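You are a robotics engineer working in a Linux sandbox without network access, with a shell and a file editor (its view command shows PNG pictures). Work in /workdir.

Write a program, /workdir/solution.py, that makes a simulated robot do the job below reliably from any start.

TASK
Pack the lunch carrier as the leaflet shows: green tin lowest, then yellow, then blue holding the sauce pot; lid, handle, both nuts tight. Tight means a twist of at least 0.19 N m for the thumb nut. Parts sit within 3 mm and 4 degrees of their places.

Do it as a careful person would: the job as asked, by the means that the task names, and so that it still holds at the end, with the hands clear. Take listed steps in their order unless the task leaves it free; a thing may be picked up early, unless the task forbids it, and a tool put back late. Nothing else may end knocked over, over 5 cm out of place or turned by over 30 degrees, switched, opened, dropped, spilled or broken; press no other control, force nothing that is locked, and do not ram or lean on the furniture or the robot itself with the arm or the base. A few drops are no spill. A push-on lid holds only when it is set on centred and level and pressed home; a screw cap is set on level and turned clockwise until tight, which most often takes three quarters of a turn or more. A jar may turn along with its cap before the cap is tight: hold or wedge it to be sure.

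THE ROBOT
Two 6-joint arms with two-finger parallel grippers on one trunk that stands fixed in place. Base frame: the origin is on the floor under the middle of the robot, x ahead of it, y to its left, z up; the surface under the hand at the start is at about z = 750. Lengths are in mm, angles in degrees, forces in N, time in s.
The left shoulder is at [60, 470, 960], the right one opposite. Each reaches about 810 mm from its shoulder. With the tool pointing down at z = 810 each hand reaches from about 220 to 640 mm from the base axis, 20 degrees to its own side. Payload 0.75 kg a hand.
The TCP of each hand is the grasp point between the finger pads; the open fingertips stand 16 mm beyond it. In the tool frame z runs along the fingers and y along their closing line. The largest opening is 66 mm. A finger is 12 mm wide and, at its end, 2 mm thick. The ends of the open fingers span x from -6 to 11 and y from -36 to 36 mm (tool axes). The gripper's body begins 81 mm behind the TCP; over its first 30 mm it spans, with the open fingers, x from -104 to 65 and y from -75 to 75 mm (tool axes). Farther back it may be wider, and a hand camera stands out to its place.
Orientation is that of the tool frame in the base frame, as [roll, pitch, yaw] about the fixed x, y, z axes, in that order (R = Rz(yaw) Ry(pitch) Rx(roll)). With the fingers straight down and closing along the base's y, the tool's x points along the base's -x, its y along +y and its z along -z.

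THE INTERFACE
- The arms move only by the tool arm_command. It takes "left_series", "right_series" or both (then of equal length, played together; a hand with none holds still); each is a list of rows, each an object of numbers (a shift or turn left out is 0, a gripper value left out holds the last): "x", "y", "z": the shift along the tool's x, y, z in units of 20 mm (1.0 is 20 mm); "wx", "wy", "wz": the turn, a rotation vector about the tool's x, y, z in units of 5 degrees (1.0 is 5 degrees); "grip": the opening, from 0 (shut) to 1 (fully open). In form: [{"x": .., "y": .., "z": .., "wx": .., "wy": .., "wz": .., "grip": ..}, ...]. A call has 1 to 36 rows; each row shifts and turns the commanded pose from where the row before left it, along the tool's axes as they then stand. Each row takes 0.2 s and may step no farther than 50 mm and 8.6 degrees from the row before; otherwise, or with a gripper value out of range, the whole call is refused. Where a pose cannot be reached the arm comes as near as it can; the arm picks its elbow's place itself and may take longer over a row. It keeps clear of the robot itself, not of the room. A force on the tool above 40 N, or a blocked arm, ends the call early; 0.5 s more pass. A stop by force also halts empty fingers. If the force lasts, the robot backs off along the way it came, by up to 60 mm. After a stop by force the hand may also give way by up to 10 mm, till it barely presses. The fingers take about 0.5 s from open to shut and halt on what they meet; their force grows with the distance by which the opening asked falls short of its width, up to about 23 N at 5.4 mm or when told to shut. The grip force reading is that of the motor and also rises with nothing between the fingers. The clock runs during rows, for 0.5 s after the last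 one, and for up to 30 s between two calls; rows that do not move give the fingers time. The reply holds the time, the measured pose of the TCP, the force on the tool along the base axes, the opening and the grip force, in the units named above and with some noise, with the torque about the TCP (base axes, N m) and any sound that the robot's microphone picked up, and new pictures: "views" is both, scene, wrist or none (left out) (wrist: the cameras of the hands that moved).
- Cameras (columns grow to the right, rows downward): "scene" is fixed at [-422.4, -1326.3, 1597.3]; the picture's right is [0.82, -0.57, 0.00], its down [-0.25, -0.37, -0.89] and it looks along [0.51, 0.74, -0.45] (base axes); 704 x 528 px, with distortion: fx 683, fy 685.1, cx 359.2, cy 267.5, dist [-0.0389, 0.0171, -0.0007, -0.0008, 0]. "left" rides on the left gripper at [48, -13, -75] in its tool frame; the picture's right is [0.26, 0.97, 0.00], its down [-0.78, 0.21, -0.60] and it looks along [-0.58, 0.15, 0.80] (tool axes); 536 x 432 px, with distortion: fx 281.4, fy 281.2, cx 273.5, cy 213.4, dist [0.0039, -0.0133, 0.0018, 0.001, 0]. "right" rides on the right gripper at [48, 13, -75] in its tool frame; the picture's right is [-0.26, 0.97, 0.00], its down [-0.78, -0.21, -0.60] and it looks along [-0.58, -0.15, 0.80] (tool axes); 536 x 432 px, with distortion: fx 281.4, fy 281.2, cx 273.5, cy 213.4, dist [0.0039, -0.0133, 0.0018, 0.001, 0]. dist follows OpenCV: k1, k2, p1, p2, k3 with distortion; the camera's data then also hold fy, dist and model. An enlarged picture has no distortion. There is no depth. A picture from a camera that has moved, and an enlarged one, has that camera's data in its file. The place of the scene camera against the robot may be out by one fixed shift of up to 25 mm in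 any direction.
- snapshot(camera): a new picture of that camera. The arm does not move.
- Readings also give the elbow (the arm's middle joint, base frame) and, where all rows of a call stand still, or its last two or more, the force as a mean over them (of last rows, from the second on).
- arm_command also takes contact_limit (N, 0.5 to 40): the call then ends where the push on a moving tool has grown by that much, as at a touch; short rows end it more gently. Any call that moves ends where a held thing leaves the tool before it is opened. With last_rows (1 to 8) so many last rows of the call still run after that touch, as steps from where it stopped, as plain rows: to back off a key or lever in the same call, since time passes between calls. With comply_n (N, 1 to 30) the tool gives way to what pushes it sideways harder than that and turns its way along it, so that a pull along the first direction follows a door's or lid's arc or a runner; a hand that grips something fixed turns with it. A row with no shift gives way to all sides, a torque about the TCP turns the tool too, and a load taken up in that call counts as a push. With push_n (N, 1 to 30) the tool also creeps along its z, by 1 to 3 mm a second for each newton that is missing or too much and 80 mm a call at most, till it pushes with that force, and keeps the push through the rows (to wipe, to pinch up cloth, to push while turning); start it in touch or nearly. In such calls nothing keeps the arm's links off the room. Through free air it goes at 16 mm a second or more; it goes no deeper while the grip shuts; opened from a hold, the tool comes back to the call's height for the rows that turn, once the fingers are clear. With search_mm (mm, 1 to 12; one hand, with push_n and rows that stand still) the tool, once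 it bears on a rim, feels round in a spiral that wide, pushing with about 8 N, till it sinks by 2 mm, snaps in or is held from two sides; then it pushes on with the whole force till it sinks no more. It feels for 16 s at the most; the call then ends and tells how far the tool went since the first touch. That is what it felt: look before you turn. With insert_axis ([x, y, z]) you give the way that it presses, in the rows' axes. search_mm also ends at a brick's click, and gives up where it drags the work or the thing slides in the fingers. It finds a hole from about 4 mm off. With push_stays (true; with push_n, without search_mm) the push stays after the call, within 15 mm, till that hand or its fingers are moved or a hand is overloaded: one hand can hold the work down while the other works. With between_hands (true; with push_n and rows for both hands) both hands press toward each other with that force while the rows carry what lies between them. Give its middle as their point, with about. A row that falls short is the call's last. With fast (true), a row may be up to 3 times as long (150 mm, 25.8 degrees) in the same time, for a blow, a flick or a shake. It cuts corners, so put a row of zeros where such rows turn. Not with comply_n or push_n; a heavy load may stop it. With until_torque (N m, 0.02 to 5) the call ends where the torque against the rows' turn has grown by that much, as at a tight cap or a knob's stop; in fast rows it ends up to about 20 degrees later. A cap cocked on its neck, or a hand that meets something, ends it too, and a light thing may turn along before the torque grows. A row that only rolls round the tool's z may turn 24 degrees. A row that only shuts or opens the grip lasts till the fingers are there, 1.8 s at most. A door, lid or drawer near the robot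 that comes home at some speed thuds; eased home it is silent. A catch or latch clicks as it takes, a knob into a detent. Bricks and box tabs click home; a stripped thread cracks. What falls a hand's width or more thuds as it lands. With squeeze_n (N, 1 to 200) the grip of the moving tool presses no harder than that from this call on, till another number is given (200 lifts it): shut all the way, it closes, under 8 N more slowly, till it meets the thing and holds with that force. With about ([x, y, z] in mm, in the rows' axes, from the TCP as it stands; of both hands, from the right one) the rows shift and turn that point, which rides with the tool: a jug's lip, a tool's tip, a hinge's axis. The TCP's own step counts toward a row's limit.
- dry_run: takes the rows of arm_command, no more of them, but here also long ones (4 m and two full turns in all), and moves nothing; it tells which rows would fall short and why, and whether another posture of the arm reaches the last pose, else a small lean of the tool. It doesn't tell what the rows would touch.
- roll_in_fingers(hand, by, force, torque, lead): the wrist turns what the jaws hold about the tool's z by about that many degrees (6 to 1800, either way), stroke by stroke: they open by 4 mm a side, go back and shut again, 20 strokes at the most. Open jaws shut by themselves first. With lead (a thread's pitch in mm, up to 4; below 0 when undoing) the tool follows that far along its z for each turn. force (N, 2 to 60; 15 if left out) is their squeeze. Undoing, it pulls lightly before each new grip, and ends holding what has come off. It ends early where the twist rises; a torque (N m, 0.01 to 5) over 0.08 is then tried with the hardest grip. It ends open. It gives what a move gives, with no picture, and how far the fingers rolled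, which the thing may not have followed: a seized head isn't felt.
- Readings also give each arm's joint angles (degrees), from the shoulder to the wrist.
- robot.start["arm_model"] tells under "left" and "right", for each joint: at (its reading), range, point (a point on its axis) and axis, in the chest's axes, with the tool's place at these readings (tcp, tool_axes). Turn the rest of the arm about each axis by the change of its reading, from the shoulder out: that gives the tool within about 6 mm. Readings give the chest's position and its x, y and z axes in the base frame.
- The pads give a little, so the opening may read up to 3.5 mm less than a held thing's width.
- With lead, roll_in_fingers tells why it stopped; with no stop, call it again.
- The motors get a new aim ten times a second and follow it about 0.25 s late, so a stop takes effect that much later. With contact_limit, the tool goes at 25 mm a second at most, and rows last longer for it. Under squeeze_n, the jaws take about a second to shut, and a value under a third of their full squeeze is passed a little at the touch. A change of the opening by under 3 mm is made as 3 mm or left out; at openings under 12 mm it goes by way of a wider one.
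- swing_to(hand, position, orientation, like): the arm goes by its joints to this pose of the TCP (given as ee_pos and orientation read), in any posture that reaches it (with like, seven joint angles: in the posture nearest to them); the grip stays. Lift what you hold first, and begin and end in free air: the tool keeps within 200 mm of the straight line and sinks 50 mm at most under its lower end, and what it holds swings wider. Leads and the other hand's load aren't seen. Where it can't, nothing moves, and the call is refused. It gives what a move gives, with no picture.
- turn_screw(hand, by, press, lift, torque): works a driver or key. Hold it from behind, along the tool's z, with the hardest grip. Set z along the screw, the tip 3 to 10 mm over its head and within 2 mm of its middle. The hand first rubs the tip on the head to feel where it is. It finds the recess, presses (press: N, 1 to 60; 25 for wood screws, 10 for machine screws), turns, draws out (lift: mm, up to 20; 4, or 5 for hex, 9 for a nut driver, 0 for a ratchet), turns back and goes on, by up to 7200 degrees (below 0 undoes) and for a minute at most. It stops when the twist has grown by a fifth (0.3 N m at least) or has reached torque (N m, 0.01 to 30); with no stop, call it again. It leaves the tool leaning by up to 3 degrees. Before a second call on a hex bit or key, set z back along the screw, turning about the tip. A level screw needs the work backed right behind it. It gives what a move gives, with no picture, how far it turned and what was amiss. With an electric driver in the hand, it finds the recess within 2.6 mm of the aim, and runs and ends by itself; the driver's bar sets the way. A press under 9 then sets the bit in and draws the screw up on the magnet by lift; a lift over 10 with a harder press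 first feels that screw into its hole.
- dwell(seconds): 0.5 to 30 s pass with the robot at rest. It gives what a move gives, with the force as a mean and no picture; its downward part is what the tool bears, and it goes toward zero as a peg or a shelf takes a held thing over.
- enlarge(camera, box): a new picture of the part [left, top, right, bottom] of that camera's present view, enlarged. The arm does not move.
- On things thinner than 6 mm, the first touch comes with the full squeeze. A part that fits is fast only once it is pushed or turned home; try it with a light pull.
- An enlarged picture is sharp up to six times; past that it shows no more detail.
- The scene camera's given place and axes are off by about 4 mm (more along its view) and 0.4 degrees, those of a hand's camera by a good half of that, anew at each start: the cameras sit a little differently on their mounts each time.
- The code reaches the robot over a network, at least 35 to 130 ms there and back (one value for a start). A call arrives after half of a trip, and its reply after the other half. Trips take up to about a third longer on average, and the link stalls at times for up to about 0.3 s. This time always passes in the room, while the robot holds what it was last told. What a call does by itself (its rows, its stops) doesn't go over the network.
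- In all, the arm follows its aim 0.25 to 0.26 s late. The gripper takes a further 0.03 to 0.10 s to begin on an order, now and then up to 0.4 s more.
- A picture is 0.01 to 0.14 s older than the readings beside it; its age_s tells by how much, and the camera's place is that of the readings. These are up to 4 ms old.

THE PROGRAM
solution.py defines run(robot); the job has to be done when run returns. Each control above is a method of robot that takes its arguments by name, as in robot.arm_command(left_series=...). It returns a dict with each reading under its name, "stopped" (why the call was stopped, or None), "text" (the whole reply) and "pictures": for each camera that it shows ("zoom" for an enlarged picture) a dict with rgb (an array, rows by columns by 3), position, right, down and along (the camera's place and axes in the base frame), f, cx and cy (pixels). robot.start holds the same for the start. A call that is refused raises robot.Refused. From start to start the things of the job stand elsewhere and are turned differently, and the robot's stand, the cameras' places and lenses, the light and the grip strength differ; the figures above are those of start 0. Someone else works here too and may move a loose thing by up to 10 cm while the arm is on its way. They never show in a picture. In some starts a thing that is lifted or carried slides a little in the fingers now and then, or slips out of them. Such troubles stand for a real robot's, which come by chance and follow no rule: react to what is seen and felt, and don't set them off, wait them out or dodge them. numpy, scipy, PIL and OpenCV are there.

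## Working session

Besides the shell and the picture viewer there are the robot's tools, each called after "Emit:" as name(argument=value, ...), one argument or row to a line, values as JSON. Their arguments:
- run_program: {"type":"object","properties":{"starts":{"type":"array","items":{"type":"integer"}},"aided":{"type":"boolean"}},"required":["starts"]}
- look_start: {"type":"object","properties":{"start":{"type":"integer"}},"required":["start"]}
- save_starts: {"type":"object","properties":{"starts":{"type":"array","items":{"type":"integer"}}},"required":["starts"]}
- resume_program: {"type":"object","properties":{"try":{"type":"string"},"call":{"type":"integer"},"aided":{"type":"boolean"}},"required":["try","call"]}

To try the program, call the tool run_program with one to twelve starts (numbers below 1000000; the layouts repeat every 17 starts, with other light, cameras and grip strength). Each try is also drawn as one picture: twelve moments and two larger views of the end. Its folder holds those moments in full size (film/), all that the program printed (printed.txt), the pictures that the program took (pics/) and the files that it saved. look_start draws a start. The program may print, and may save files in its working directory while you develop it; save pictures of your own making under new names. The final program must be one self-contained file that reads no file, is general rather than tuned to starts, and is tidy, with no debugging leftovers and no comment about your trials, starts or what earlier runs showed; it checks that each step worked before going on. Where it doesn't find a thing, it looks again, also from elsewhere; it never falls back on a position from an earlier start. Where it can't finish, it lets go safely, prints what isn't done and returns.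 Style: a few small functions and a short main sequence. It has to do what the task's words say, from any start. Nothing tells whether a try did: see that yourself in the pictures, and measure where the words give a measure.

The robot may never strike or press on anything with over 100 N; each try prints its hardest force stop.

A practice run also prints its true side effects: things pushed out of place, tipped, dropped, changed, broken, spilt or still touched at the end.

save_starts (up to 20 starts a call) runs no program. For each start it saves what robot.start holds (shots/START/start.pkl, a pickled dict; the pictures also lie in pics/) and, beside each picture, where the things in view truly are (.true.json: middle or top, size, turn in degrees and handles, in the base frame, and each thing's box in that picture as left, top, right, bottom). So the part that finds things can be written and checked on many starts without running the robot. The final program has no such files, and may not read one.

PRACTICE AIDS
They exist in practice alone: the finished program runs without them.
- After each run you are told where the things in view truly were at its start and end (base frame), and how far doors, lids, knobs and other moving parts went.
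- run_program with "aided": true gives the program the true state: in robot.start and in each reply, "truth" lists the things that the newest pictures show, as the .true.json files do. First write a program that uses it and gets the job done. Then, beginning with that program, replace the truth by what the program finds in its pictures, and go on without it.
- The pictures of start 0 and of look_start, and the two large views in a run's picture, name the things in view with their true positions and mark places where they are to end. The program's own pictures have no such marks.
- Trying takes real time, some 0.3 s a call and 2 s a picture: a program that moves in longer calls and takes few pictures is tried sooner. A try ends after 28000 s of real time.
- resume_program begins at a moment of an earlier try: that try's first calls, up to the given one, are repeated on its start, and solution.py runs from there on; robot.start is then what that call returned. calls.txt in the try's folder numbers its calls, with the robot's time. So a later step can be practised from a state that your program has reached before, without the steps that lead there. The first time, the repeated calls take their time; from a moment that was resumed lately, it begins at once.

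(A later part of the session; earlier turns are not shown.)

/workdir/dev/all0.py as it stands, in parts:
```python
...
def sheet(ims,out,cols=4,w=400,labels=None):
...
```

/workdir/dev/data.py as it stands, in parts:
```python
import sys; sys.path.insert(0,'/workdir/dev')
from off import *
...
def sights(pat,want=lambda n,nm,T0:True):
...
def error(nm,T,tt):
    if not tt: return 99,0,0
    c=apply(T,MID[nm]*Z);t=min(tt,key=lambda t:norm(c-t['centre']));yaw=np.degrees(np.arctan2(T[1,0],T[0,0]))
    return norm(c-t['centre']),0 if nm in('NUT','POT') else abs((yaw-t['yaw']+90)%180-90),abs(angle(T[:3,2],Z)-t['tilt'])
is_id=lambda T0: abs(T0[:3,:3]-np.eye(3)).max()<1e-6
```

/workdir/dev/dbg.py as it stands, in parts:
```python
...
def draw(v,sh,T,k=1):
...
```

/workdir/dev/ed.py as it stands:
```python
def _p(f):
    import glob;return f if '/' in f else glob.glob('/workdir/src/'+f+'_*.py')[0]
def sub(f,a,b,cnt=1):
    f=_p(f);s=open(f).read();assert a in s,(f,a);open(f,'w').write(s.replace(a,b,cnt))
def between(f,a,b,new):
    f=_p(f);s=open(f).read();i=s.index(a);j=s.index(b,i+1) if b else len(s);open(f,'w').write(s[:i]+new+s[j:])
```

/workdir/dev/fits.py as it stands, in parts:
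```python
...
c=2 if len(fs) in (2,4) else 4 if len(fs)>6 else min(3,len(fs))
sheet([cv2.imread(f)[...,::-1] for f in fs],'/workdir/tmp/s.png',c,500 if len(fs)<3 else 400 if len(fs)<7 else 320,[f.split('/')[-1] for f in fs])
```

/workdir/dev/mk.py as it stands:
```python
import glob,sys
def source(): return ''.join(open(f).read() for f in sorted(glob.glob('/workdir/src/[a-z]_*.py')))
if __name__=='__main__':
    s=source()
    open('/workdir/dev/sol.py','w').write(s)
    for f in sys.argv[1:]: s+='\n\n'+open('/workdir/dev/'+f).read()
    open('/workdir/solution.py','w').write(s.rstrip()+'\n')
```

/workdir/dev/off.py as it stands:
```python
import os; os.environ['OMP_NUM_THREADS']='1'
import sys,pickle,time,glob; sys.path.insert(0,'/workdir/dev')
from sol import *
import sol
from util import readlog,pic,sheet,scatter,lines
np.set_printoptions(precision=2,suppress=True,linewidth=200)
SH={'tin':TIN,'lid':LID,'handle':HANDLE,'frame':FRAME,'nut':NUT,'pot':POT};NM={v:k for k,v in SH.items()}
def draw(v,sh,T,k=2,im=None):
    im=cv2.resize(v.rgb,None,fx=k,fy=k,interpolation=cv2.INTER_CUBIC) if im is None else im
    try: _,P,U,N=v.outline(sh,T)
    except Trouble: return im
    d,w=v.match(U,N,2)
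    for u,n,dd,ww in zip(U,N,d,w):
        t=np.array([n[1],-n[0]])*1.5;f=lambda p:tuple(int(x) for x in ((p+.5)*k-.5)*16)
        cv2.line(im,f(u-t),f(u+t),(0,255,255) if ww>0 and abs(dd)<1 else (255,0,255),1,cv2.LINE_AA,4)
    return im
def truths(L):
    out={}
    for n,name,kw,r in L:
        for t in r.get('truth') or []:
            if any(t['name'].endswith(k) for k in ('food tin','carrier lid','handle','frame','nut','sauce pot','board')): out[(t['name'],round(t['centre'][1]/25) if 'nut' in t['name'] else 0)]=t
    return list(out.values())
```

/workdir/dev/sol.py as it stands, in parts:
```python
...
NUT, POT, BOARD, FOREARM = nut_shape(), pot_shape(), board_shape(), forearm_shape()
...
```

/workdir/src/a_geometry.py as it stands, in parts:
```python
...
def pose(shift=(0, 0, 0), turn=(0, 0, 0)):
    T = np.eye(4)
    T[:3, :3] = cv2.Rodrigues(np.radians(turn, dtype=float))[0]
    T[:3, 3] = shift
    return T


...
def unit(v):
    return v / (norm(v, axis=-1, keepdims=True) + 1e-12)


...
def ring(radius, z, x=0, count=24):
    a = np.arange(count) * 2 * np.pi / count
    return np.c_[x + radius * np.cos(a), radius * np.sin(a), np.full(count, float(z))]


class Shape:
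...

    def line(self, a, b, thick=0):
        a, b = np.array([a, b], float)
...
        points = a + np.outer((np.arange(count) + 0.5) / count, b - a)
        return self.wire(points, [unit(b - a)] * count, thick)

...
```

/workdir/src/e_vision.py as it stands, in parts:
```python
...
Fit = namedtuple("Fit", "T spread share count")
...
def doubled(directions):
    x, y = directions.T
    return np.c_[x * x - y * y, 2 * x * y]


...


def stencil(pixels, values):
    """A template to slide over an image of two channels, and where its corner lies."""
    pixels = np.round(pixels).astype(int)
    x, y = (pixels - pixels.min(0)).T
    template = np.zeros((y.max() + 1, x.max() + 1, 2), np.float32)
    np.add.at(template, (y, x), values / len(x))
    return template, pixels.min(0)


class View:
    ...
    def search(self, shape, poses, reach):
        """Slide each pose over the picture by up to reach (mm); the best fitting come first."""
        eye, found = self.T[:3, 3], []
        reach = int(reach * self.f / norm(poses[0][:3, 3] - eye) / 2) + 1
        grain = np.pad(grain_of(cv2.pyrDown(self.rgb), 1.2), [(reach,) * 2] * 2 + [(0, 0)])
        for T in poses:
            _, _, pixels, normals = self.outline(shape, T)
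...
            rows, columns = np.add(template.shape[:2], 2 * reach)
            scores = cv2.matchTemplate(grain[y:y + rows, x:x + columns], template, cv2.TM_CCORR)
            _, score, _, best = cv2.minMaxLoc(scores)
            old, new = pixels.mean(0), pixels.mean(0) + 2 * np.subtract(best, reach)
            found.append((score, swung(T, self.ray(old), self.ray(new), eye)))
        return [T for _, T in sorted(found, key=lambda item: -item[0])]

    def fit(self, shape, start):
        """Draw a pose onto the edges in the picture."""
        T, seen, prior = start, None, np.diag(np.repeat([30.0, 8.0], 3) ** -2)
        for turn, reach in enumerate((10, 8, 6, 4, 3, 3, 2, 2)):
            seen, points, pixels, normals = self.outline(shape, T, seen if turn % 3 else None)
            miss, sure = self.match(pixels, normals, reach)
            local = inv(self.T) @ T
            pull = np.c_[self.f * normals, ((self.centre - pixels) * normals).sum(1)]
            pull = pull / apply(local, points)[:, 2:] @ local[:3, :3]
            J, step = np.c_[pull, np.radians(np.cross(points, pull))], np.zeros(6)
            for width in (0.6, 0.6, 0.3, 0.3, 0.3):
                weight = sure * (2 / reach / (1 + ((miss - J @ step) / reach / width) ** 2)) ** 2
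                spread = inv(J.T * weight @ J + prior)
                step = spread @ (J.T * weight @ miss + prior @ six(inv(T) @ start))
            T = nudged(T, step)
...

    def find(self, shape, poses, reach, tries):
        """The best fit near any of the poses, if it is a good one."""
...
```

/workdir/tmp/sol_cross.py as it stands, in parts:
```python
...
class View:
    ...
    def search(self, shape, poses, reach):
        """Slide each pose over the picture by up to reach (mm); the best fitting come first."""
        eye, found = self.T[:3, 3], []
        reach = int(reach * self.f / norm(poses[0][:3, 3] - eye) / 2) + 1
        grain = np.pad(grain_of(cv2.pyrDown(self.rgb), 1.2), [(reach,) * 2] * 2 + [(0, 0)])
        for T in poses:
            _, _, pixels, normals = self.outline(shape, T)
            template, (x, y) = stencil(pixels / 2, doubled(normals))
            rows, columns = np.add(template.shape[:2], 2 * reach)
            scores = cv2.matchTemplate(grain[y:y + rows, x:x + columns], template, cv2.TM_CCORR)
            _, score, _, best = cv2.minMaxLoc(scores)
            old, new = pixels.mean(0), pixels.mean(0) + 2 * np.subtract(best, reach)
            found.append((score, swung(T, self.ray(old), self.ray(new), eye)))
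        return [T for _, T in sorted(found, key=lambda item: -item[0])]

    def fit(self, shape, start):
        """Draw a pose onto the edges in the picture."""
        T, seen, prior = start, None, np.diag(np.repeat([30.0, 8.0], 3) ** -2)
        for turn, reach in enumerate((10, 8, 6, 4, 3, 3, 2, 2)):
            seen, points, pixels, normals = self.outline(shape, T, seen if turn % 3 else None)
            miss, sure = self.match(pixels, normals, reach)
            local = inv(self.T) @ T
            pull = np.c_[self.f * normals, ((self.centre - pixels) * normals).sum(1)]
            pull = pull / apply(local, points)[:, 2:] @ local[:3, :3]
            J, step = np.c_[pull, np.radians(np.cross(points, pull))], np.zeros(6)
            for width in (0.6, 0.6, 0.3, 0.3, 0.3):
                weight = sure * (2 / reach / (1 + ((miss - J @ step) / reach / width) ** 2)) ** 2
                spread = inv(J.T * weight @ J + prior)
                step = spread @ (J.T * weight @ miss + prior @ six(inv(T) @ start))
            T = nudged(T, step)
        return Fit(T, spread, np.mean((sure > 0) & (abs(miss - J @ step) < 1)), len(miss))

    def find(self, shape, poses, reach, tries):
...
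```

```bash
cd /workdir && python - <<'E'
import sys; sys.path.insert(0,'dev')
from ed import *
sub('e','''def stencil(''','''def balance(normals):
    """Weights about 1 by which all directions count alike, lest one long edge pass for a shape."""
    weights = (normals @ inv(normals.T @ normals + np.eye(2)) * normals).sum(1)
    return weights / weights.mean()


def stencil(''')
sub('e','stencil(pixels / 2, doubled(normals))','stencil(pixels / 2, doubled(normals) * balance(normals)[:, None])')
sub('e','''        return Fit(T, spread, np.mean((sure > 0) & (abs(miss - J @ step) < 1)), len(miss))
''','''        found = (sure > 0) & (abs(miss - J @ step) < 1)
        return Fit(T, spread, np.mean(found * balance(normals)), len(miss))
''')
sub('a','''    def line(self, a, b, thick=0):
        a, b = np.array([a, b], float)
        count = int(norm(b - a) / 4 + 1)''','''    def line(self, a, b, thick=0):
        a, b = np.array([a, b], float)
        count = int(norm(b - a) / (1.2 if 6 < thick < 20 else 4) + 1)''')
E
python dev/mk.py; cat > tmp/t.py <<'E'
import sys; sys.path.insert(0,'/workdir/dev')
from data import *
D=list(sights('035:*',lambda n,nm,T0:nm=='NUT' and is_id(T0)))
def att(tilts,count): return lambda place:[pose(place + NUT.middle, turn) @ pose(-NUT.middle) for turn in [0 * X, 180 * X, *np.vstack([ring(t, 0, count=count) for t in tilts])]]
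sol.GOOD_FIT=0
for A,tries in ((att((22,45,90),12),5),(att((20,38,55,90),16),8)):
    t0=time.time();T_,F_=[],[]
    for d,n,nm,v,T0,b,tt in D:
        eye=v.T[:3,3];c=T0[:3,3]+7*Z
        real=[t for t in tt if norm(np.cross(unit(c-eye),t['centre']-eye))<22]
        f=v.find(NUT,A(T0[:3,3]),16,tries)
        if real and real[0]['tilt']>5: T_.append('%s/%d:%s'%(d[-2:],n,f and '%.2f,%d'%(f.share,error(nm,f.T,tt)[2])))
        elif not real and f: F_.append((round(f.share,2),d[-2:],n))
    print(' '.join(T_),'\n false',[(float(a),b,c) for a,b,c in sorted(F_)[-6:]],'%.1fs'%((time.time()-t0)/len(D)))
E
python tmp/t.py
```

```text
51/35:0.41,16 52/42:0.43,33 52/50:0.29,51 52/70:0.54,32 52/135:0.34,30 52/153:0.42,30 52/159:0.61,43 52/174:0.50,33 52/180:0.47,27 52/187:0.30,6 52/193:0.36,34 52/205:0.45,27 52/211:0.43,30 52/219:0.34,37 52/281:0.34,36 52/292:0.50,8 52/300:0.35,2 52/314:0.31,40 52/326:0.59,50 52/337:0.50,50 52/343:0.39,30 52/352:0.33,47 52/357:0.33,46 52/370:0.48,4 52/381:0.38,30 52/809:0.70,0 52/813:0.74,0 52/817:0.38,40 61/38:0.41,0 61/52:0.52,22 61/576:0.92,0 65/37:0.75,0 
 false [(0.44, '52', 194), (0.44, '52', 206), (0.45, '52', 37), (0.45, '52', 142), (0.51, '64', 38), (0.99, '57', 42)] 0.2s
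51/35:0.73,0 52/42:0.70,0 52/50:0.35,30 52/70:0.80,0 52/135:0.38,13 52/153:0.71,0 52/159:0.81,0 52/174:0.79,0 52/180:0.72,1 52/187:0.58,0 52/193:0.39,35 52/205:0.48,5 52/211:0.84,0 52/219:0.34,37 52/281:0.30,17 52/292:0.51,5 52/300:0.65,0 52/314:0.37,16 52/326:0.73,6 52/337:0.77,0 52/343:0.41,30 52/352:0.33,47 52/357:0.33,46 52/370:0.62,33 52/381:0.53,0 52/809:0.50,23 52/813:0.48,11 52/817:0.40,15 61/38:0.69,0 61/52:0.85,0 61/576:0.92,0 65/37:0.75,0 
 false [(0.45, '52', 142), (0.45, '52', 194), (0.48, '52', 58), (0.48, '52', 814), (0.55, '64', 38), (1.0, '57', 42)] 0.3s
```

```bash
cd /workdir && cat > tmp/t.py <<'E'
import sys; sys.path.insert(0,'/workdir/dev')
from data import *
D=list(sights('035:*',lambda n,nm,T0:nm=='NUT' and is_id(T0)))
def att(tilts,count): return lambda place:[pose(place + NUT.middle, turn) @ pose(-NUT.middle) for turn in [0 * X, 180 * X, *np.vstack([ring(t, 0, count=count) for t in tilts])]]
sol.GOOD_FIT=0;g0=sol.grain_of
for A,tries,blur,reach in ((att((20,38,55,90),16),8,1.2,24),(att((20,38,55,90),16),8,2.2,24),(att((22,38,50,90),24),12,1.2,24),(att((22,38,50,90),24),12,1.8,24)):
    t0=time.time();T_,F_=[],[];sol.grain_of=lambda im,b:g0(im,blur)
    for d,n,nm,v,T0,b,tt in D:
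        eye=v.T[:3,3];c=T0[:3,3]+7*Z
        real=[t for t in tt if norm(np.cross(unit(c-eye),t['centre']-eye))<26]
        f=v.find(NUT,A(T0[:3,3]),reach,tries)
        if real and real[0]['tilt']>5: T_.append((d[-2:],n,f.share>.62 and error(nm,f.T,tt)[2]<7,f.share>.62 and error(nm,f.T,tt)[2]>7))
        elif not real and f: F_.append((round(f.share,2),d[-2:],n))
    print(sum(t[2] for t in T_),sum(t[3] for t in T_),len(T_),[t[1] for t in T_ if not t[2]],' false',[(float(a),b,c) for a,b,c in sorted(F_)[-3:]],'%.1fs'%((time.time()-t0)/len(D)))
E
python tmp/t.py
```

```text
19 1 32 [135, 187, 193, 205, 281, 292, 314, 343, 357, 370, 381, 809, 813]  false [(0.48, '52', 814), (0.48, '58', 45), (0.55, '64', 38)] 0.4s
12 0 32 [42, 135, 153, 187, 193, 205, 281, 292, 300, 314, 326, 337, 343, 357, 370, 381, 809, 813, 817, 38]  false [(0.47, '52', 220), (0.48, '52', 814), (0.54, '52', 383)] 0.3s
16 0 32 [42, 135, 153, 174, 180, 187, 193, 205, 281, 292, 314, 343, 357, 370, 381, 38]  false [(0.47, '52', 220), (0.47, '52', 321), (0.48, '52', 814)] 0.5s
14 0 32 [42, 135, 153, 174, 180, 187, 193, 205, 281, 292, 314, 337, 343, 357, 370, 381, 38, 52]  false [(0.47, '52', 321), (0.48, '52', 814), (0.52, '64', 38)] 0.5s
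```

```bash
cd /workdir && cat > tmp/t.py <<'E'
import sys; sys.path.insert(0,'/workdir/dev')
from data import *
D=list(sights('035:52',lambda n,nm,T0:n in (42,135,187,193,205,281,314,357)))
sol.GOOD_FIT=0;ims=[];lab=[]
for d,n,nm,v,T0,b,tt in D:
    P=[pose(T0[:3,3]+NUT.middle,-a*Y)@pose(-NUT.middle) for a in (44,48,52)]
    f=v.find(NUT,P,24,3);ims.append(draw(v,NUT,f.T,1));lab.append('%d %.2f'%(n,f.share))
sheet(ims,'/workdir/tmp/s.png',4,330,lab)
E
python tmp/t.py
```

```text
Traceback (most recent call last):
  File "/workdir/tmp/t.py", line 7, in <module>
    f=v.find(NUT,P,24,3);ims.append(draw(v,NUT,f.T,1));lab.append('%d %.2f'%(n,f.share))
                                               ^^^
AttributeError: 'NoneType' object has no attribute 'T'
```

View /workdir/tmp/s.png

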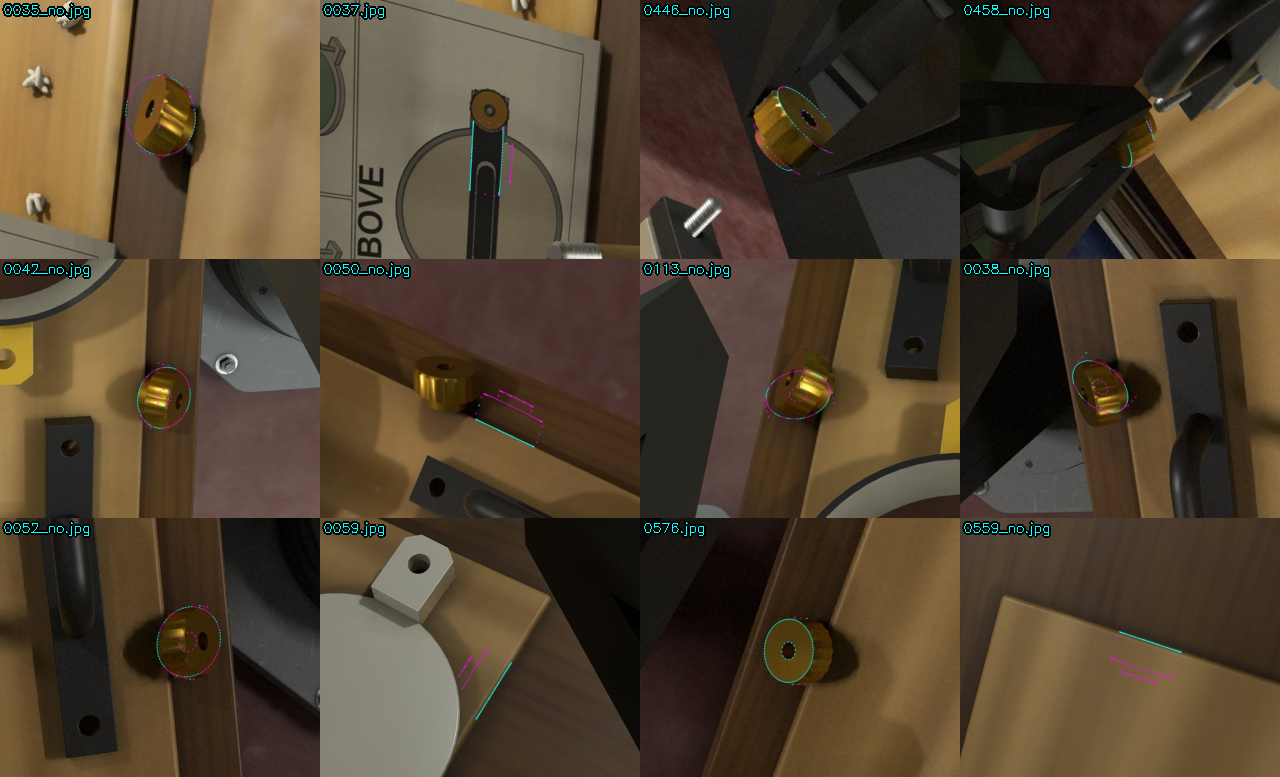

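```bash
cd /workdir && ls src dev && wc -l src/*.py && cat src/a_*.py src/b_*.py src/c_*.py src/d_*.py src/e_*.py
```

```text
dev:
all0.py
base0.py
call.py
data.py
dbg.py
dims.py
ed.py
fitdims.py
fits.py
kin.py
lay.py
log.py
mk.py
mock.py
mockall.sh
mocklib.py
moved.py
nutx.py
off.py
qs.py
quick.py
resume.py
show.sh
sights.py
sol.py
t_survey.py
times.py
tr.sh
track.py
util.py
vis0.py
x.py

src:
a_geometry.py
b_parts.py
c_belief.py
d_arm.py
e_vision.py
f_world.py
g_looking.py
h_finding.py
i_planning.py
j_handling.py
k_job.py
l_main.py
  163 src/a_geometry.py
   90 src/b_parts.py
   65 src/c_belief.py
  198 src/d_arm.py
  169 src/e_vision.py
  170 src/f_world.py
  113 src/g_looking.py
  191 src/h_finding.py
  169 src/i_planning.py
  108 src/j_handling.py
  338 src/k_job.py
  110 src/l_main.py
 1884 total
"""Pack the lunch carrier: three tins, the sauce pot, the lid, the handle and two nuts.

The hand cameras find each part by fitting its edges.  The same sightings tell how far the
arms truly are from their readings.  One hand sets a part on while the other one watches.
Lengths are in mm, angles in degrees, and poses are 4 x 4 matrices.
"""
from collections import namedtuple
from contextlib import contextmanager, suppress
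from functools import cached_property, lru_cache
from itertools import accumulate, combinations, islice, product, takewhile

import cv2
import numpy as np
from numpy.linalg import inv, norm
from scipy.linalg import cho_factor, cho_solve
from scipy.spatial import ConvexHull


class Trouble(Exception):
    """A step did not work."""


# ------------------------------------------------------------------------------ geometry

X, Y, Z = np.eye(3)


def pose(shift=(0, 0, 0), turn=(0, 0, 0)):
    T = np.eye(4)
    T[:3, :3] = cv2.Rodrigues(np.radians(turn, dtype=float))[0]
    T[:3, 3] = shift
    return T


def six(T):
    """The shift and the rotation vector of a pose."""
    return np.concatenate([T[:3, 3], np.degrees(cv2.Rodrigues(T[:3, :3])[0][:, 0])])


def nudged(T, step):
    return T @ pose(step[:3], step[3:])


def raised(T, height):
    return pose(height * Z) @ T


def apply(T, points):
    return np.asarray(points) @ T[:3, :3].T + T[:3, 3]


def unit(v):
    return v / (norm(v, axis=-1, keepdims=True) + 1e-12)


def angle(a, b):
    return np.degrees(np.arccos(np.clip(unit(a) @ unit(b), -1, 1)))


def swung(T, a, b, pivot):
    """The pose turned about a pivot by the shortest turn that takes direction a to b."""
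    return pose(pivot, unit(np.cross(a, b)) * angle(a, b)) @ pose(-pivot) @ T


def ring(radius, z, x=0, count=24):
    a = np.arange(count) * 2 * np.pi / count
    return np.c_[x + radius * np.cos(a), radius * np.sin(a), np.full(count, float(z))]


class Shape:
    """Convex solids, which hide and block, and the edges and round wires seen in a picture."""

    def __init__(self):
        self.solids = []
        self.skin = np.zeros((0, 3))
        self.wires = np.zeros((0, 7))  # point, direction, radius signed by the side it shows

    def solid(self, corners):
        self.solids.append(np.unique(ConvexHull(corners).equations.round(4), axis=0))

    def lump(self, corners):
        """A solid that is only to be avoided, not looked for."""
        corners = np.array(list(corners), float)
        self.solid(corners)
        far = [(a + b) / 2 for a, b in combinations(corners, 2) if norm(a - b) > 60]
        self.skin = np.unique([*self.skin, *corners, *far], axis=0)
        return self

    def wire(self, points, directions, radius):
        """A round wire, or an edge if it has no radius.  Below zero, only one side of it shows."""
        for side in {abs(radius), -radius}:
            self.wires = np.r_[self.wires, np.c_[points, directions, [side] * len(points)]]
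        if radius < 7:
            around = np.resize([X, Y, -X, -Y, Z], points.shape)
            self.skin = np.r_[self.skin, points + radius * around]
        return self

    def circle(self, radius, z, x=0, thick=0):
        points = ring(radius, z, x, 72 if radius > 10 else 36 if radius > 6 else 12)
        return self.wire(points, np.cross(Z, points - x * X) / radius, thick)

    def line(self, a, b, thick=0):
        a, b = np.array([a, b], float)
        count = int(norm(b - a) / (1.2 if 6 < thick < 20 else 4) + 1)
        points = a + np.outer((np.arange(count) + 0.5) / count, b - a)
        return self.wire(points, [unit(b - a)] * count, thick)

    def drum(self, radius, z0, z1, x=0):
        self.solid(np.r_[ring(radius, z0, x), ring(radius, z1, x)])
        return self.line((x, 0, z0), (x, 0, z1), radius)

    def slab(self, outline, z0, z1, closed=True):
        low, high = (np.c_[outline, [z] * len(outline)] for z in (z0, z1))
        self.solid(np.r_[low, high])
        for i in range(len(outline)):
            self.line(low[i], high[i])
            if closed or i:
                self.line(low[i - 1], low[i]).line(high[i - 1], high[i])
        return self

    def edges(self, eye):
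        """Points on the edges and on the outlines of the wires, and their directions."""
        point, direction, radius = self.wires[:, :3], self.wires[:, 3:6], self.wires[:, 6:]
        across = np.cross(direction, eye - point)
        near = np.minimum(abs(radius) / (norm(across, axis=1, keepdims=True) + 1e-9), 1)
        across = unit(across)
        out = near * abs(radius) * np.cross(across, direction)
        out += np.sqrt(1 - near ** 2) * radius * across
        return point + out * (near < 0.85), direction

    def hides(self, points, eye, grow):
        """Which points lie behind the solids, these being grown by a margin."""
        hidden = np.zeros(len(points), bool)
        for planes in self.solids:
            b = planes[:, :3] @ eye[:, None] + planes[:, 3:] - grow
            a = planes[:, :3] @ points.T + planes[:, 3:] - grow
            maybe = ~((a > 0) & (b > 0)).any(0)
            if b.max() > 0 and maybe.any():
                a = a[:, maybe]
                cut = a / (a - b + 1e-12)
                hidden[maybe] |= np.where(a > 0, cut, 0).max(0) < np.where(b > 0, cut, 1).min(0)
        return hidden

    @cached_property
    def middle(self):
        return (self.skin.min(0) + self.skin.max(0)) / 2

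    @cached_property
    def size(self):
        return norm(self.skin - self.middle, axis=1).max()

    @property
    def small(self):
        """The small parts are round, and the large ones have a lug at each end."""
        return self.size < 50

    def gap(self, T, cloud, limit=40):
        """About how far the solids, at pose T, are from a cloud of points; at most the limit."""
        near = cloud[norm(cloud - apply(T, self.middle), axis=1) < self.size + limit]
        near = apply(inv(T), near).T
        return min((p[:, :3] @ near + p[:, 3:]).max(0).min(initial=limit) for p in self.solids)


# ----------------------------------------------------------------------------- the parts

TABLE_TOP, BOARD_TOP = 750, 758
BOARD_HALF = np.array([107.5, 430])
ROD_X, ROD_TOP = 68, 162


def oblong(x0, x1, half, corner=0):
    end = [(x1 - corner, -half), (x1, corner - half), (x1, half - corner), (x1 - corner, half)]
    return np.array([(x0, -half), *(end if corner else end[1:3]), (x0, half)])


def tin_shape():
    shape = Shape().drum(51.8, 4.5, 40).circle(51.8, 4.5).circle(52.1, 40.1).circle(49.8, 42.7)
    shape.circle(52, 42.63, thick=-0.1).solid(np.r_[ring(52.9, 42.2), ring(52.9, 42.85)])
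    for end in (1, -1):
        shape.slab(end * oblong(50, 78.9, 11, 4.45), 25.5, 35.2, closed=False)
        shape.circle(4.05, 35.2, end * ROD_X)
    return shape


def lid_shape():
    shape = Shape().drum(51.9, 5.2, 8.7).circle(51.9, 5.2).circle(51.9, 8.7)
    shape.skin = np.vstack([shape.skin, *(ring(radius, 8.7) for radius in (10, 25, 40))])
    for end in (1, -1):
        shape.slab(end * oblong(51, 78.9, 11, 4.45), 6, 20).circle(4.05, 20, end * ROD_X)
    return shape


def handle_shape():
    shape = Shape().slab(oblong(-78.9, 78.9, 9.8), 0.5, 8).line((-18, 0, 39.5), (18, 0, 39.5), 5.9)
    shape.solid([(x, y, z + 39.5) for x in (-32, 32) for y, z, _ in ring(5.9, 0)])
    for end in (1, -1):
        shape.circle(3.8, 8, end * ROD_X).drum(5.9, 8, 30, end * 29)
    return shape


def frame_shape():
    shape = Shape().drum(55.8, 0.5, 5.6).circle(55.8, 0.5).circle(55.8, 5.6)
    for end in (1, -1):
        shape.slab(end * oblong(54, 77.4, 10.9), 0.5, 5.5, closed=False)
        shape.drum(3, 6, ROD_TOP - 1, end * ROD_X).circle(2, ROD_TOP, end * ROD_X)
    return shape


def nut_shape():
    shape = Shape().drum(13, 3.7, 13.5).circle(12.3, 14).circle(12.3, 3.7).circle(3.4, 14)
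    return shape.drum(7, 0, 3.7).circle(7, 0).circle(3.4, 0)


def pot_shape():
    shape = Shape().drum(18, 16, 22.5).circle(17.9, 23).circle(18, 16)
    return shape.drum(16.7, 1, 16).circle(16.4, 0.5)


def board_shape():
    shape = Shape()
    corners = np.c_[oblong(-BOARD_HALF[0], *BOARD_HALF), np.zeros(4)]
    for i in range(4):
        shape.line(corners[i - 1], corners[i])
    return shape


@lru_cache(None)
def hand_shape(opening):
    """Fingers, their rail, the wrist, the camera and the bracket opposite it."""
    shape = Shape()
    for side in (1, -1):
        tip, root = side * (opening / 2 + np.array([[0, 2], [0, 23]]))
        shape.lump([*product((-3.5, 8.5), tip, [16]), *product((-23, 29), root, [-52])])
        shape.lump(product((-23, 31), root, (-55, -81)))
    shape.lump(product((-22, 30), (-75, 75), (-81, -112)))
    shape.lump(product((-36, 36), (-32, 32), (-112, -235)))
    shape.lump(product((38, 62), (-26, 26), (-68, -96)))
    return shape.lump(product((-108, -36), (-24, 24), (-96, -148)))


def forearm_shape():
    shape = Shape()
    for z in (-40, 70, 180):
        shape.lump(product((-40, 40), (-40, 40), (z, z + 110)))
    return shape


TIN, LID, HANDLE, FRAME = tin_shape(), lid_shape(), handle_shape(), frame_shape()
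NUT, POT, BOARD, FOREARM = nut_shape(), pot_shape(), board_shape(), forearm_shape()
GRIP_WIDTH = {TIN: 2.8, LID: 21.5, HANDLE: 11.5, FRAME: 5.5, NUT: 26, POT: 36}
HOLE_FOOT = {TIN: 25.5, LID: 6, HANDLE: 0.5, NUT: 0, POT: 0}  # where a part meets its base


# ------------------------------------------------------------------------ what is known


class Guess:
    """A pose that depends on some of the unknowns; calling it gives its best value now."""

    def __init__(self, value, index=()):
        self.value, self.index = value, np.array(index, int)

    def __call__(self):
        return self.value()

    def __matmul__(self, other):
        return Guess(lambda: self() @ other(), np.union1d(self.index, other.index))


class Belief:
    """Robust least squares over the errors of the arms and the poses of the things."""

    def __init__(self):
        self.x, self.sigma, self.facts = np.zeros(0), np.zeros(0), []

    def unknowns(self, sigma):
        self.x, self.sigma = np.r_[self.x, np.zeros(len(sigma))], np.r_[self.sigma, sigma]
        return np.arange(len(self.x) - len(sigma), len(self.x))

    def near(self, T, doubt):
        """A new unknown pose, about that far from the given one in shift and turn."""
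        index = self.unknowns(doubt)
        return Guess(lambda: nudged(T, self.x[index]), index)

    def slopes(self, misfit, index):
        base, columns = misfit(), []
        for i in index:
            self.x[i] += 0.01
            columns.append((misfit() - base) / 0.01)
            self.x[i] -= 0.01
        return np.array(columns).T

    def equations(self):
        matrix, pull = np.diag(self.sigma ** -2), self.x / self.sigma ** 2
        for misfit, index, slopes in self.facts:
            error = misfit()
            weight = 1 / (1 + error @ error / 30)
            matrix[np.ix_(index, index)] += weight * slopes.T @ slopes
            pull[index] += weight * slopes.T @ error
        return cho_factor(matrix), pull

    def accept(self, misfit, index, surprise=40):
        """Take in a fact, given by its misfit in standard errors, unless it is too surprising."""
        slopes = np.zeros((len(misfit()), len(self.x)))
        slopes[:, index] = self.slopes(misfit, index)
        spread = slopes @ cho_solve(self.equations()[0], slopes.T) + np.eye(len(slopes))
        if misfit() @ inv(spread) @ misfit() > surprise:
            return False
        self.facts.append([misfit, index, slopes[:, index]])
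        for _ in range(12):
            step = cho_solve(*self.equations())
            self.x -= step
            if abs(step).max() < 0.05:
                break
            self.facts[-1][2] = self.slopes(misfit, index)
        return True


# ------------------------------------------------------------------------------ the arms

UPPER, BEND, FORE, HAND = 305.85, 11.23, 300, 199.7
LOWEST = np.array([-100, -70, 20, -165, 15, -172])
HIGHEST = np.array([100, 66, 150, 165, 122, 172])
LAG = np.array([0.1, 0.9, 0.3, 0.15, 0.22, 0.2])  # by which friction holds each joint back
OPEN = 66
PAD = np.array([3, 0, 8])  # middle of the fingertips
DIP = np.eye(6)[1]  # a degree at the shoulder, downward
ARM_DOUBT = [2, 2, 2, 3, 3, 3,  # joint zeros
             0.01, 1, 1, 1, 1, 1,  # sag of the joints under weight
             8, 8, 8, 1, 1, 1,  # seat of the arm on the trunk
             2, 2, 2, 0.3, 0.3, 0.3]  # seat of the camera on the hand


class Arm:
    def __init__(self, robot, side, belief):
        self.robot, self.side, self.belief = robot, side, belief
        self.sign = 1 if side == "right" else -1
        self.shoulder = np.array([60, -470 * self.sign, 960])
        self.errors = belief.unknowns(ARM_DOUBT)
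        self.other, self.load, self.opening, self.sights = None, None, OPEN, 0
        self.read(robot.start)
        self.restart()
        self.mount = inv(self.reading) @ camera_pose(robot.start["pictures"][side])
        self.gaze = swung(self.mount, self.mount[:3, 2], -self.mount[:3, 3], self.mount[:3, 3])

    def read(self, reply):
        roll, pitch, yaw = reply[self.side + "_orientation"]
        self.reading = pose(reply[self.side + "_ee_pos"], yaw * Z)
        self.reading = self.reading @ pose(turn=pitch * Y) @ pose(turn=roll * X)
        coarse, fine = np.delete(reply[self.side + "_joint angles"], 2), self.solve(self.reading)
        self.q = fine if abs(fine - coarse).max() < 2 else coarse
        self.width = reply[self.side + "_grip_width"]

    def restart(self):
        """Take it that the robot now aims at the pose that it reads."""
        self.aim, self.goal = self.reading, self.q
        self.way, self.bias, self.wobble = np.zeros(6), np.zeros(6), None

    def links(self, q):
        """The frames at the six joints; the last one is the tool."""
        s = self.sign
        steps = [pose(self.shoulder, s * q[0] * Z), pose(turn=(q[1] + BEND) * Y),
                 pose(UPPER * Z, (q[2] - BEND) * Y), pose(FORE * Z, s * q[3] * Z),
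                 pose(turn=q[4] * Y), pose(HAND * Z, s * q[5] * Z)]
        return list(accumulate(steps, np.matmul))

    def solve(self, T):
        """Joint angles for a tool pose; out of reach the arm comes out straight."""
< truncated lines 430-434 >
..., lean, elbow])
        R = (pose(turn=yaw * Z) @ pose(turn=(lean + elbow) * Y)).T @ T
        a, b, c = np.degrees(np.arctan2([R[1, 2], np.hypot(*R[:2, 2]), R[2, 1]],
                                        [R[0, 2], R[2, 2], -R[2, 0]]))
        s = self.sign
        return np.array([s * yaw, lean - BEND, elbow + BEND, s * a, b, s * c])

    def slack(self, q):
        """By how much the joints truly stand beyond their readings."""
        x, links = self.belief.x[self.errors], np.array(self.links(q))
        axes = links[range(6), :3, [2, 1, 1, 2, 1, 2]]
        weight = apply(links[5], (-15, 0, -110)) - links[:, :3, 3]
        lever = axes[:, 1] * weight[:, 0] - axes[:, 0] * weight[:, 1]
        return x[:6] + x[6:12] * lever / [500, 500, 300, 90, 90, 15]

    def seat(self):
        return nudged(pose(self.shoulder), self.belief.x[self.errors[12:18]]) @ pose(-self.shoulder)

    def tool(self, q):
        """Where the tool truly is at these joint readings."""
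        return self.seat() @ self.links(q + self.slack(q))[5]

    def joints(self, T):
        """The joint readings at which the tool is truly at T, or None out of reach."""
        q = self.solve(inv(self.seat()) @ T)
        if q[2] < LOWEST[2] - 2:
            return None
        q = q - self.slack(q - self.slack(q))
        return q if (q > LOWEST).all() and (q < HIGHEST).all() else None

    def place(self, reading):
        """Where something that rides on the hand truly is now, given where it is read."""
        q, offset = self.q, inv(self.links(self.q)[5]) @ reading
        return Guess(lambda: self.tool(q) @ offset, self.errors[:18])

    @property
    def where(self):
        return self.place(self.reading)

    def camera(self, picture):
        """Where a picture was taken.  All from one halt share the same small extra error."""
        self.wobble = self.wobble or self.belief.near(pose(), np.repeat([0.3, 0.05], 3))
        seat = Guess(lambda: nudged(pose(), self.belief.x[self.errors[18:]]), self.errors[18:])
        return self.place(camera_pose(picture)) @ seat @ self.wobble

    def bodies(self, q, opening):
        tool = self.tool(q)
        load = [(self.load.shape, tool @ self.load.local())] if self.load else []
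        return [(hand_shape(round(opening)), tool), (FOREARM, self.links(q)[2]), *load]

    def call(self, name, **arguments):
        reply = getattr(self.robot, name)(**arguments)
        self.read(reply)
        self.other.read(reply)
        return reply

    def send(self, rows, **options):
        for first in range(0, len(rows), 36):
            series = {self.side + "_series": rows[first:first + 36]}
            reply = self.call("arm_command", **series, **options)
            if "torque grew" in str(reply["stopped"]):
                self.aim, self.goal = self.reading, self.q
                return
            if reply["stopped"] or "out of reach" in reply["text"]:
                self.restart()
                raise Trouble(f"the {self.side} arm stopped: {reply['stopped'] or 'out of reach'}")

    def follow(self, path, learn=1, **options):
        """Go through joint angles, a row each, aiming ahead by what friction takes.

        A share (learn) of what is still missing at the end is made up for from then on.
        """
        rows = []
        for q in path:
            self.way = np.where(abs(q - self.goal) > 0.02, np.sign(q - self.goal), self.way)
            start, self.goal = self.aim, q
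            step = six(inv(start) @ self.links(q + LAG * self.way + self.bias)[5])
            count = int(max(norm(step[:3]) / 48, norm(step[3:]) / 8.4)) + 1
            for i in range(count):
                aim = nudged(start, step * (i + 1) / count)
                row = six(inv(self.aim) @ aim) / [20, 20, 20, 5, 5, 5]
                rows.append(dict(zip(("x", "y", "z", "wx", "wy", "wz"), row.tolist())))
                self.aim = aim
        self.wobble = None
        self.send(rows + [{}], **options)
        if norm(self.reading[:3, 3] - self.links(self.goal)[5][:3, 3]) > 30:
            self.realign()
            raise Trouble(f"the {self.side} hand is held up")
        self.bias = np.clip(self.bias + learn * (self.goal - self.q), -3, 3)

    def ease(self, step):
        """Turn some joints on a little, while friction holds the others where they are."""
        self.goal, self.bias = self.q, self.bias + self.goal - self.q
        self.follow(np.linspace(self.q, self.q + step, int(abs(step).max() / 0.3) + 2)[1:], 0)

    def sway(self, shifts):
        """The steps of the wrist's joints that move the tool sideways by these shifts."""
        J = [(self.links(self.goal + step)[5] - self.links(self.goal)[5])[:2, 3]
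             for step in np.diag([0, 0, 0, 1, 1, 0])]
        return shifts @ np.linalg.pinv(J)

    def roll(self, to, step=0, learn=0, **options):
        """Turn about the pads to a wrist angle, counted clockwise, with a step of other joints.

        The rolling shakes those free of friction, so they aim ahead only if they are to move.
        """
        end = np.r_[self.goal[:5], self.sign * to] + step
        path = np.linspace(self.goal, end, int(abs(end - self.goal).max() / 8) + 2)
        pads = np.array([self.links(q)[5][:2, 0] * PAD[0] for q in path])
        self.way = np.sign(end - self.goal)
        self.follow((path + self.sway(pads[0] - pads))[1:], learn, **options)

    def realign(self):
        """In free air: have the robot aim at a pose given outright, not summed up from rows."""
        self.restart()
        (a, _, _), (b, _, _), (c, d, e) = self.aim[:3, :3]
        angles = np.degrees(np.arctan2([d, -c, b], [e, np.hypot(a, b), a])).tolist()
        self.call("swing_to", hand=self.side, position=self.aim[:3, 3].tolist(), orientation=angles)

    def line(self, start, end, stride):
        """Joint angles along a straight line of the tool."""
        step = six(inv(start) @ end)
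        count = int(max(norm(step[:3]), 3 * norm(step[3:])) / stride) + 1
        path = [self.joints(nudged(start, step * (i + 1) / count)) for i in range(count)]
        if any(q is None for q in path):
            raise Trouble(f"out of the {self.side} arm's reach")
        return path

    def glide(self, T, stride=6, **options):
        self.follow(self.line(self.tool(self.goal), T, stride), **options)

    def grip(self, opening, **options):
        if opening != self.opening:
            self.opening = opening
            self.send([{"grip": opening / OPEN}], **options)

    def holds_load(self):
        return 0.5 < self.width / GRIP_WIDTH[self.load.shape] < 3

    def check_load(self):
        if self.load and not self.holds_load():
            raise Lost(self.load)


# ------------------------------------------------------------------------------ pictures

GOOD_FIT = 0.52  # share of a shape's edges that must be found in a picture
Fit = namedtuple("Fit", "T spread share count")


def camera_pose(picture):
    T = pose(picture["position"])
    u, _, v = np.linalg.svd(np.c_[picture["right"], picture["down"], picture["along"]])
    T[:3, :3] = u @ v
    return T


def sample(image, pixels):
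    return cv2.remap(image, pixels.astype(np.float32), None, cv2.INTER_LINEAR)


def slopes_of(rgb, blur):
    image = cv2.GaussianBlur(16 * np.sqrt(rgb.astype(np.float32) + 8), (0, 0), blur)
    return [cv2.Sobel(image, -1, dx, 1 - dx, scale=blur / 3.2) for dx in (1, 0)]


def grain_of(rgb, blur):
    """The direction of edges as a doubled angle, of a length up to 1 for clear edges."""
    gx, gy = slopes_of(rgb, blur)
    grain = np.dstack([(gx * gx - gy * gy).sum(2), (2 * gx * gy).sum(2)])
    return grain / (norm(grain, axis=2, keepdims=True) + 15 ** 2)


def doubled(directions):
    x, y = directions.T
    return np.c_[x * x - y * y, 2 * x * y]


def balance(normals):
    """Weights about 1 by which all directions count alike, lest one long edge pass for a shape."""
    weights = (normals @ inv(normals.T @ normals + np.eye(2)) * normals).sum(1)
    return weights / weights.mean()


def stencil(pixels, values):
    """A template to slide over an image of two channels, and where its corner lies."""
    pixels = np.round(pixels).astype(int)
    x, y = (pixels - pixels.min(0)).T
    template = np.zeros((y.max() + 1, x.max() + 1, 2), np.float32)
    np.add.at(template, (y, x), values / len(x))
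    return template, pixels.min(0)


class View:
    """An undistorted picture, where it was taken, and the bodies that may be in the way."""

    def __init__(self, picture, where, bodies):
        self.rgb, self.where, self.bodies = picture["rgb"], where, bodies
        self.f, self.centre = picture["f"], np.array([picture["cx"], picture["cy"]])
        self.size, self.T = np.array(self.rgb.shape[1::-1]), where()
        self.slopes = {blur: slopes_of(self.rgb, blur) for blur in (1, 1.6)}

    def project(self, points):
        local = apply(inv(self.T), points)
        return self.centre + self.f * local[..., :2] / np.maximum(local[..., 2:], 1)

    def ray(self, pixel):
        return self.T[:3, :3] @ np.r_[pixel - self.centre, self.f]

    def shows(self, points, own=()):
        pixels = self.project(points)
        inside = ((pixels > 3) & (pixels < self.size - 4)).all(1)
        return inside & in_sight(points, self.T[:3, 3], self.bodies, own)

    def outline(self, shape, T, seen=None):
        """The edge points of a shape that show, their pixels and their normals there."""
        points, directions = shape.edges(apply(inv(T), self.T[:3, 3]))
        seen = self.shows(apply(T, points), [(shape, T)]) if seen is None else seen
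        if seen.sum() < 30:
            raise Trouble("out of sight")
        pixels = self.project(apply(T, points[seen]))
        along = unit(self.project(apply(T, (points + directions / 10)[seen])) - pixels)
        return seen, points[seen], pixels, along[:, ::-1] * (-1, 1)

    def match(self, pixels, normals, reach):
        """How far along each normal the nearest clear edge lies, and how sure that is."""
        steps = np.arange(-reach - 1, reach + 1.1, 0.5)
        across = pixels[:, None] + steps[:, None] * normals[:, None]
        gx, gy = (sample(g, across) for g in self.slopes[1 if reach < 5 else 1.6])
        nx, ny = normals[:, None, :1], normals[:, None, 1:]
        slope, askew = norm(gx * nx + gy * ny, axis=2), norm(gy * nx - gx * ny, axis=2)
        before, here, after = slope[:, :-2], slope[:, 1:-1], slope[:, 2:]
        sure = (here >= before) & (here > after) & (here > 7) & (here > 1.8 * askew[:, 1:-1])
        sure = sure * here / (here + 25)
        best = range(len(pixels)), (sure * np.exp(-(1.5 * steps[1:-1] / reach) ** 2)).argmax(1)
        bend = np.minimum((before - 2 * here + after)[best], -1e-6)
        fine = np.clip((before - after)[best] / bend, -1, 1) / 4
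        return steps[best[1] + 1] + fine, sure[best]

    def search(self, shape, poses, reach):
        """Slide each pose over the picture by up to reach (mm); the best fitting come first."""
        eye, found = self.T[:3, 3], []
        reach = int(reach * self.f / norm(poses[0][:3, 3] - eye) / 2) + 1
        grain = np.pad(grain_of(cv2.pyrDown(self.rgb), 1.2), [(reach,) * 2] * 2 + [(0, 0)])
        for T in poses:
            _, _, pixels, normals = self.outline(shape, T)
            template, (x, y) = stencil(pixels / 2, doubled(normals) * balance(normals)[:, None])
            rows, columns = np.add(template.shape[:2], 2 * reach)
            scores = cv2.matchTemplate(grain[y:y + rows, x:x + columns], template, cv2.TM_CCORR)
            _, score, _, best = cv2.minMaxLoc(scores)
            old, new = pixels.mean(0), pixels.mean(0) + 2 * np.subtract(best, reach)
            found.append((score, swung(T, self.ray(old), self.ray(new), eye)))
        return [T for _, T in sorted(found, key=lambda item: -item[0])]

    def fit(self, shape, start):
        """Draw a pose onto the edges in the picture."""
        T, seen, prior = start, None, np.diag(np.repeat([30.0, 8.0], 3) ** -2)
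        for turn, reach in enumerate((10, 8, 6, 4, 3, 3, 2, 2)):
            seen, points, pixels, normals = self.outline(shape, T, seen if turn % 3 else None)
            miss, sure = self.match(pixels, normals, reach)
            local = inv(self.T) @ T
            pull = np.c_[self.f * normals, ((self.centre - pixels) * normals).sum(1)]
            pull = pull / apply(local, points)[:, 2:] @ local[:3, :3]
            J, step = np.c_[pull, np.radians(np.cross(points, pull))], np.zeros(6)
            for width in (0.6, 0.6, 0.3, 0.3, 0.3):
                weight = sure * (2 / reach / (1 + ((miss - J @ step) / reach / width) ** 2)) ** 2
                spread = inv(J.T * weight @ J + prior)
                step = spread @ (J.T * weight @ miss + prior @ six(inv(T) @ start))
            T = nudged(T, step)
        found = (sure > 0) & (abs(miss - J @ step) < 1)
        return Fit(T, spread, np.mean(found * balance(normals)), len(miss))

    def find(self, shape, poses, reach, tries):
        """The best fit near any of the poses, if it is a good one."""
        def merit(fit):
            return (fit.share - 0.4) * fit.count

        try:
            fits = [self.fit(shape, T) for T in self.search(shape, poses, reach)[:tries] + poses[:1]]
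            best = max(*fits, self.fit(shape, max(fits, key=merit).T), key=merit)
        except Trouble:
            return None
        return best if best.share > GOOD_FIT else None

    def misfit(self, thing, fit):
        """How far the guess of a thing's pose is from a fit in this picture, in standard errors."""
        depth = np.r_[0.18 / thing.shape.size * apply(inv(fit.T), self.T[:3, 3]), 0, 0, 0]
        spread = 2 * fit.spread + np.outer(depth, depth) + np.diag(np.repeat([0.1, 0.15], 3) ** 2)
        scale, seen = inv(np.linalg.cholesky(spread)), inv(fit.T) @ self.T
        camera, where = self.where, thing.where
        return (lambda: scale @ six(seen @ inv(camera()) @ where())), (camera @ where).index


def in_sight(points, eye, bodies, own=()):
    """Which points no body hides from the eye; own bodies are those they lie on."""
    clear, middle = np.ones(len(points), bool), points.mean(0)
    size, ray = norm(points - middle, axis=1).max(), middle - eye
    for grow, group in ((-0.25, own), (1.5, bodies)):
        for shape, T in group:
            off = apply(T, shape.middle) - eye
            if norm(off - ray * np.clip(off @ ray / (ray @ ray), 0, 1)) < size + shape.size:
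                clear &= ~shape.hides(apply(inv(T), points), apply(inv(T), eye), grow)
    return clear


def share_in_view(camera, subject, bodies, own=()):
    """How much of the edges of a subject (shape and pose) a hand's camera would see."""
    (shape, T), eye = subject, camera[:3, 3]
    points = apply(T, shape.edges(apply(inv(T), eye))[0][::5])
    x, y, z = apply(inv(camera), points).T
    return np.mean((abs(x) < 0.85 * z) & (abs(y) < 0.7 * z) & in_sight(points, eye, bodies, own))
```

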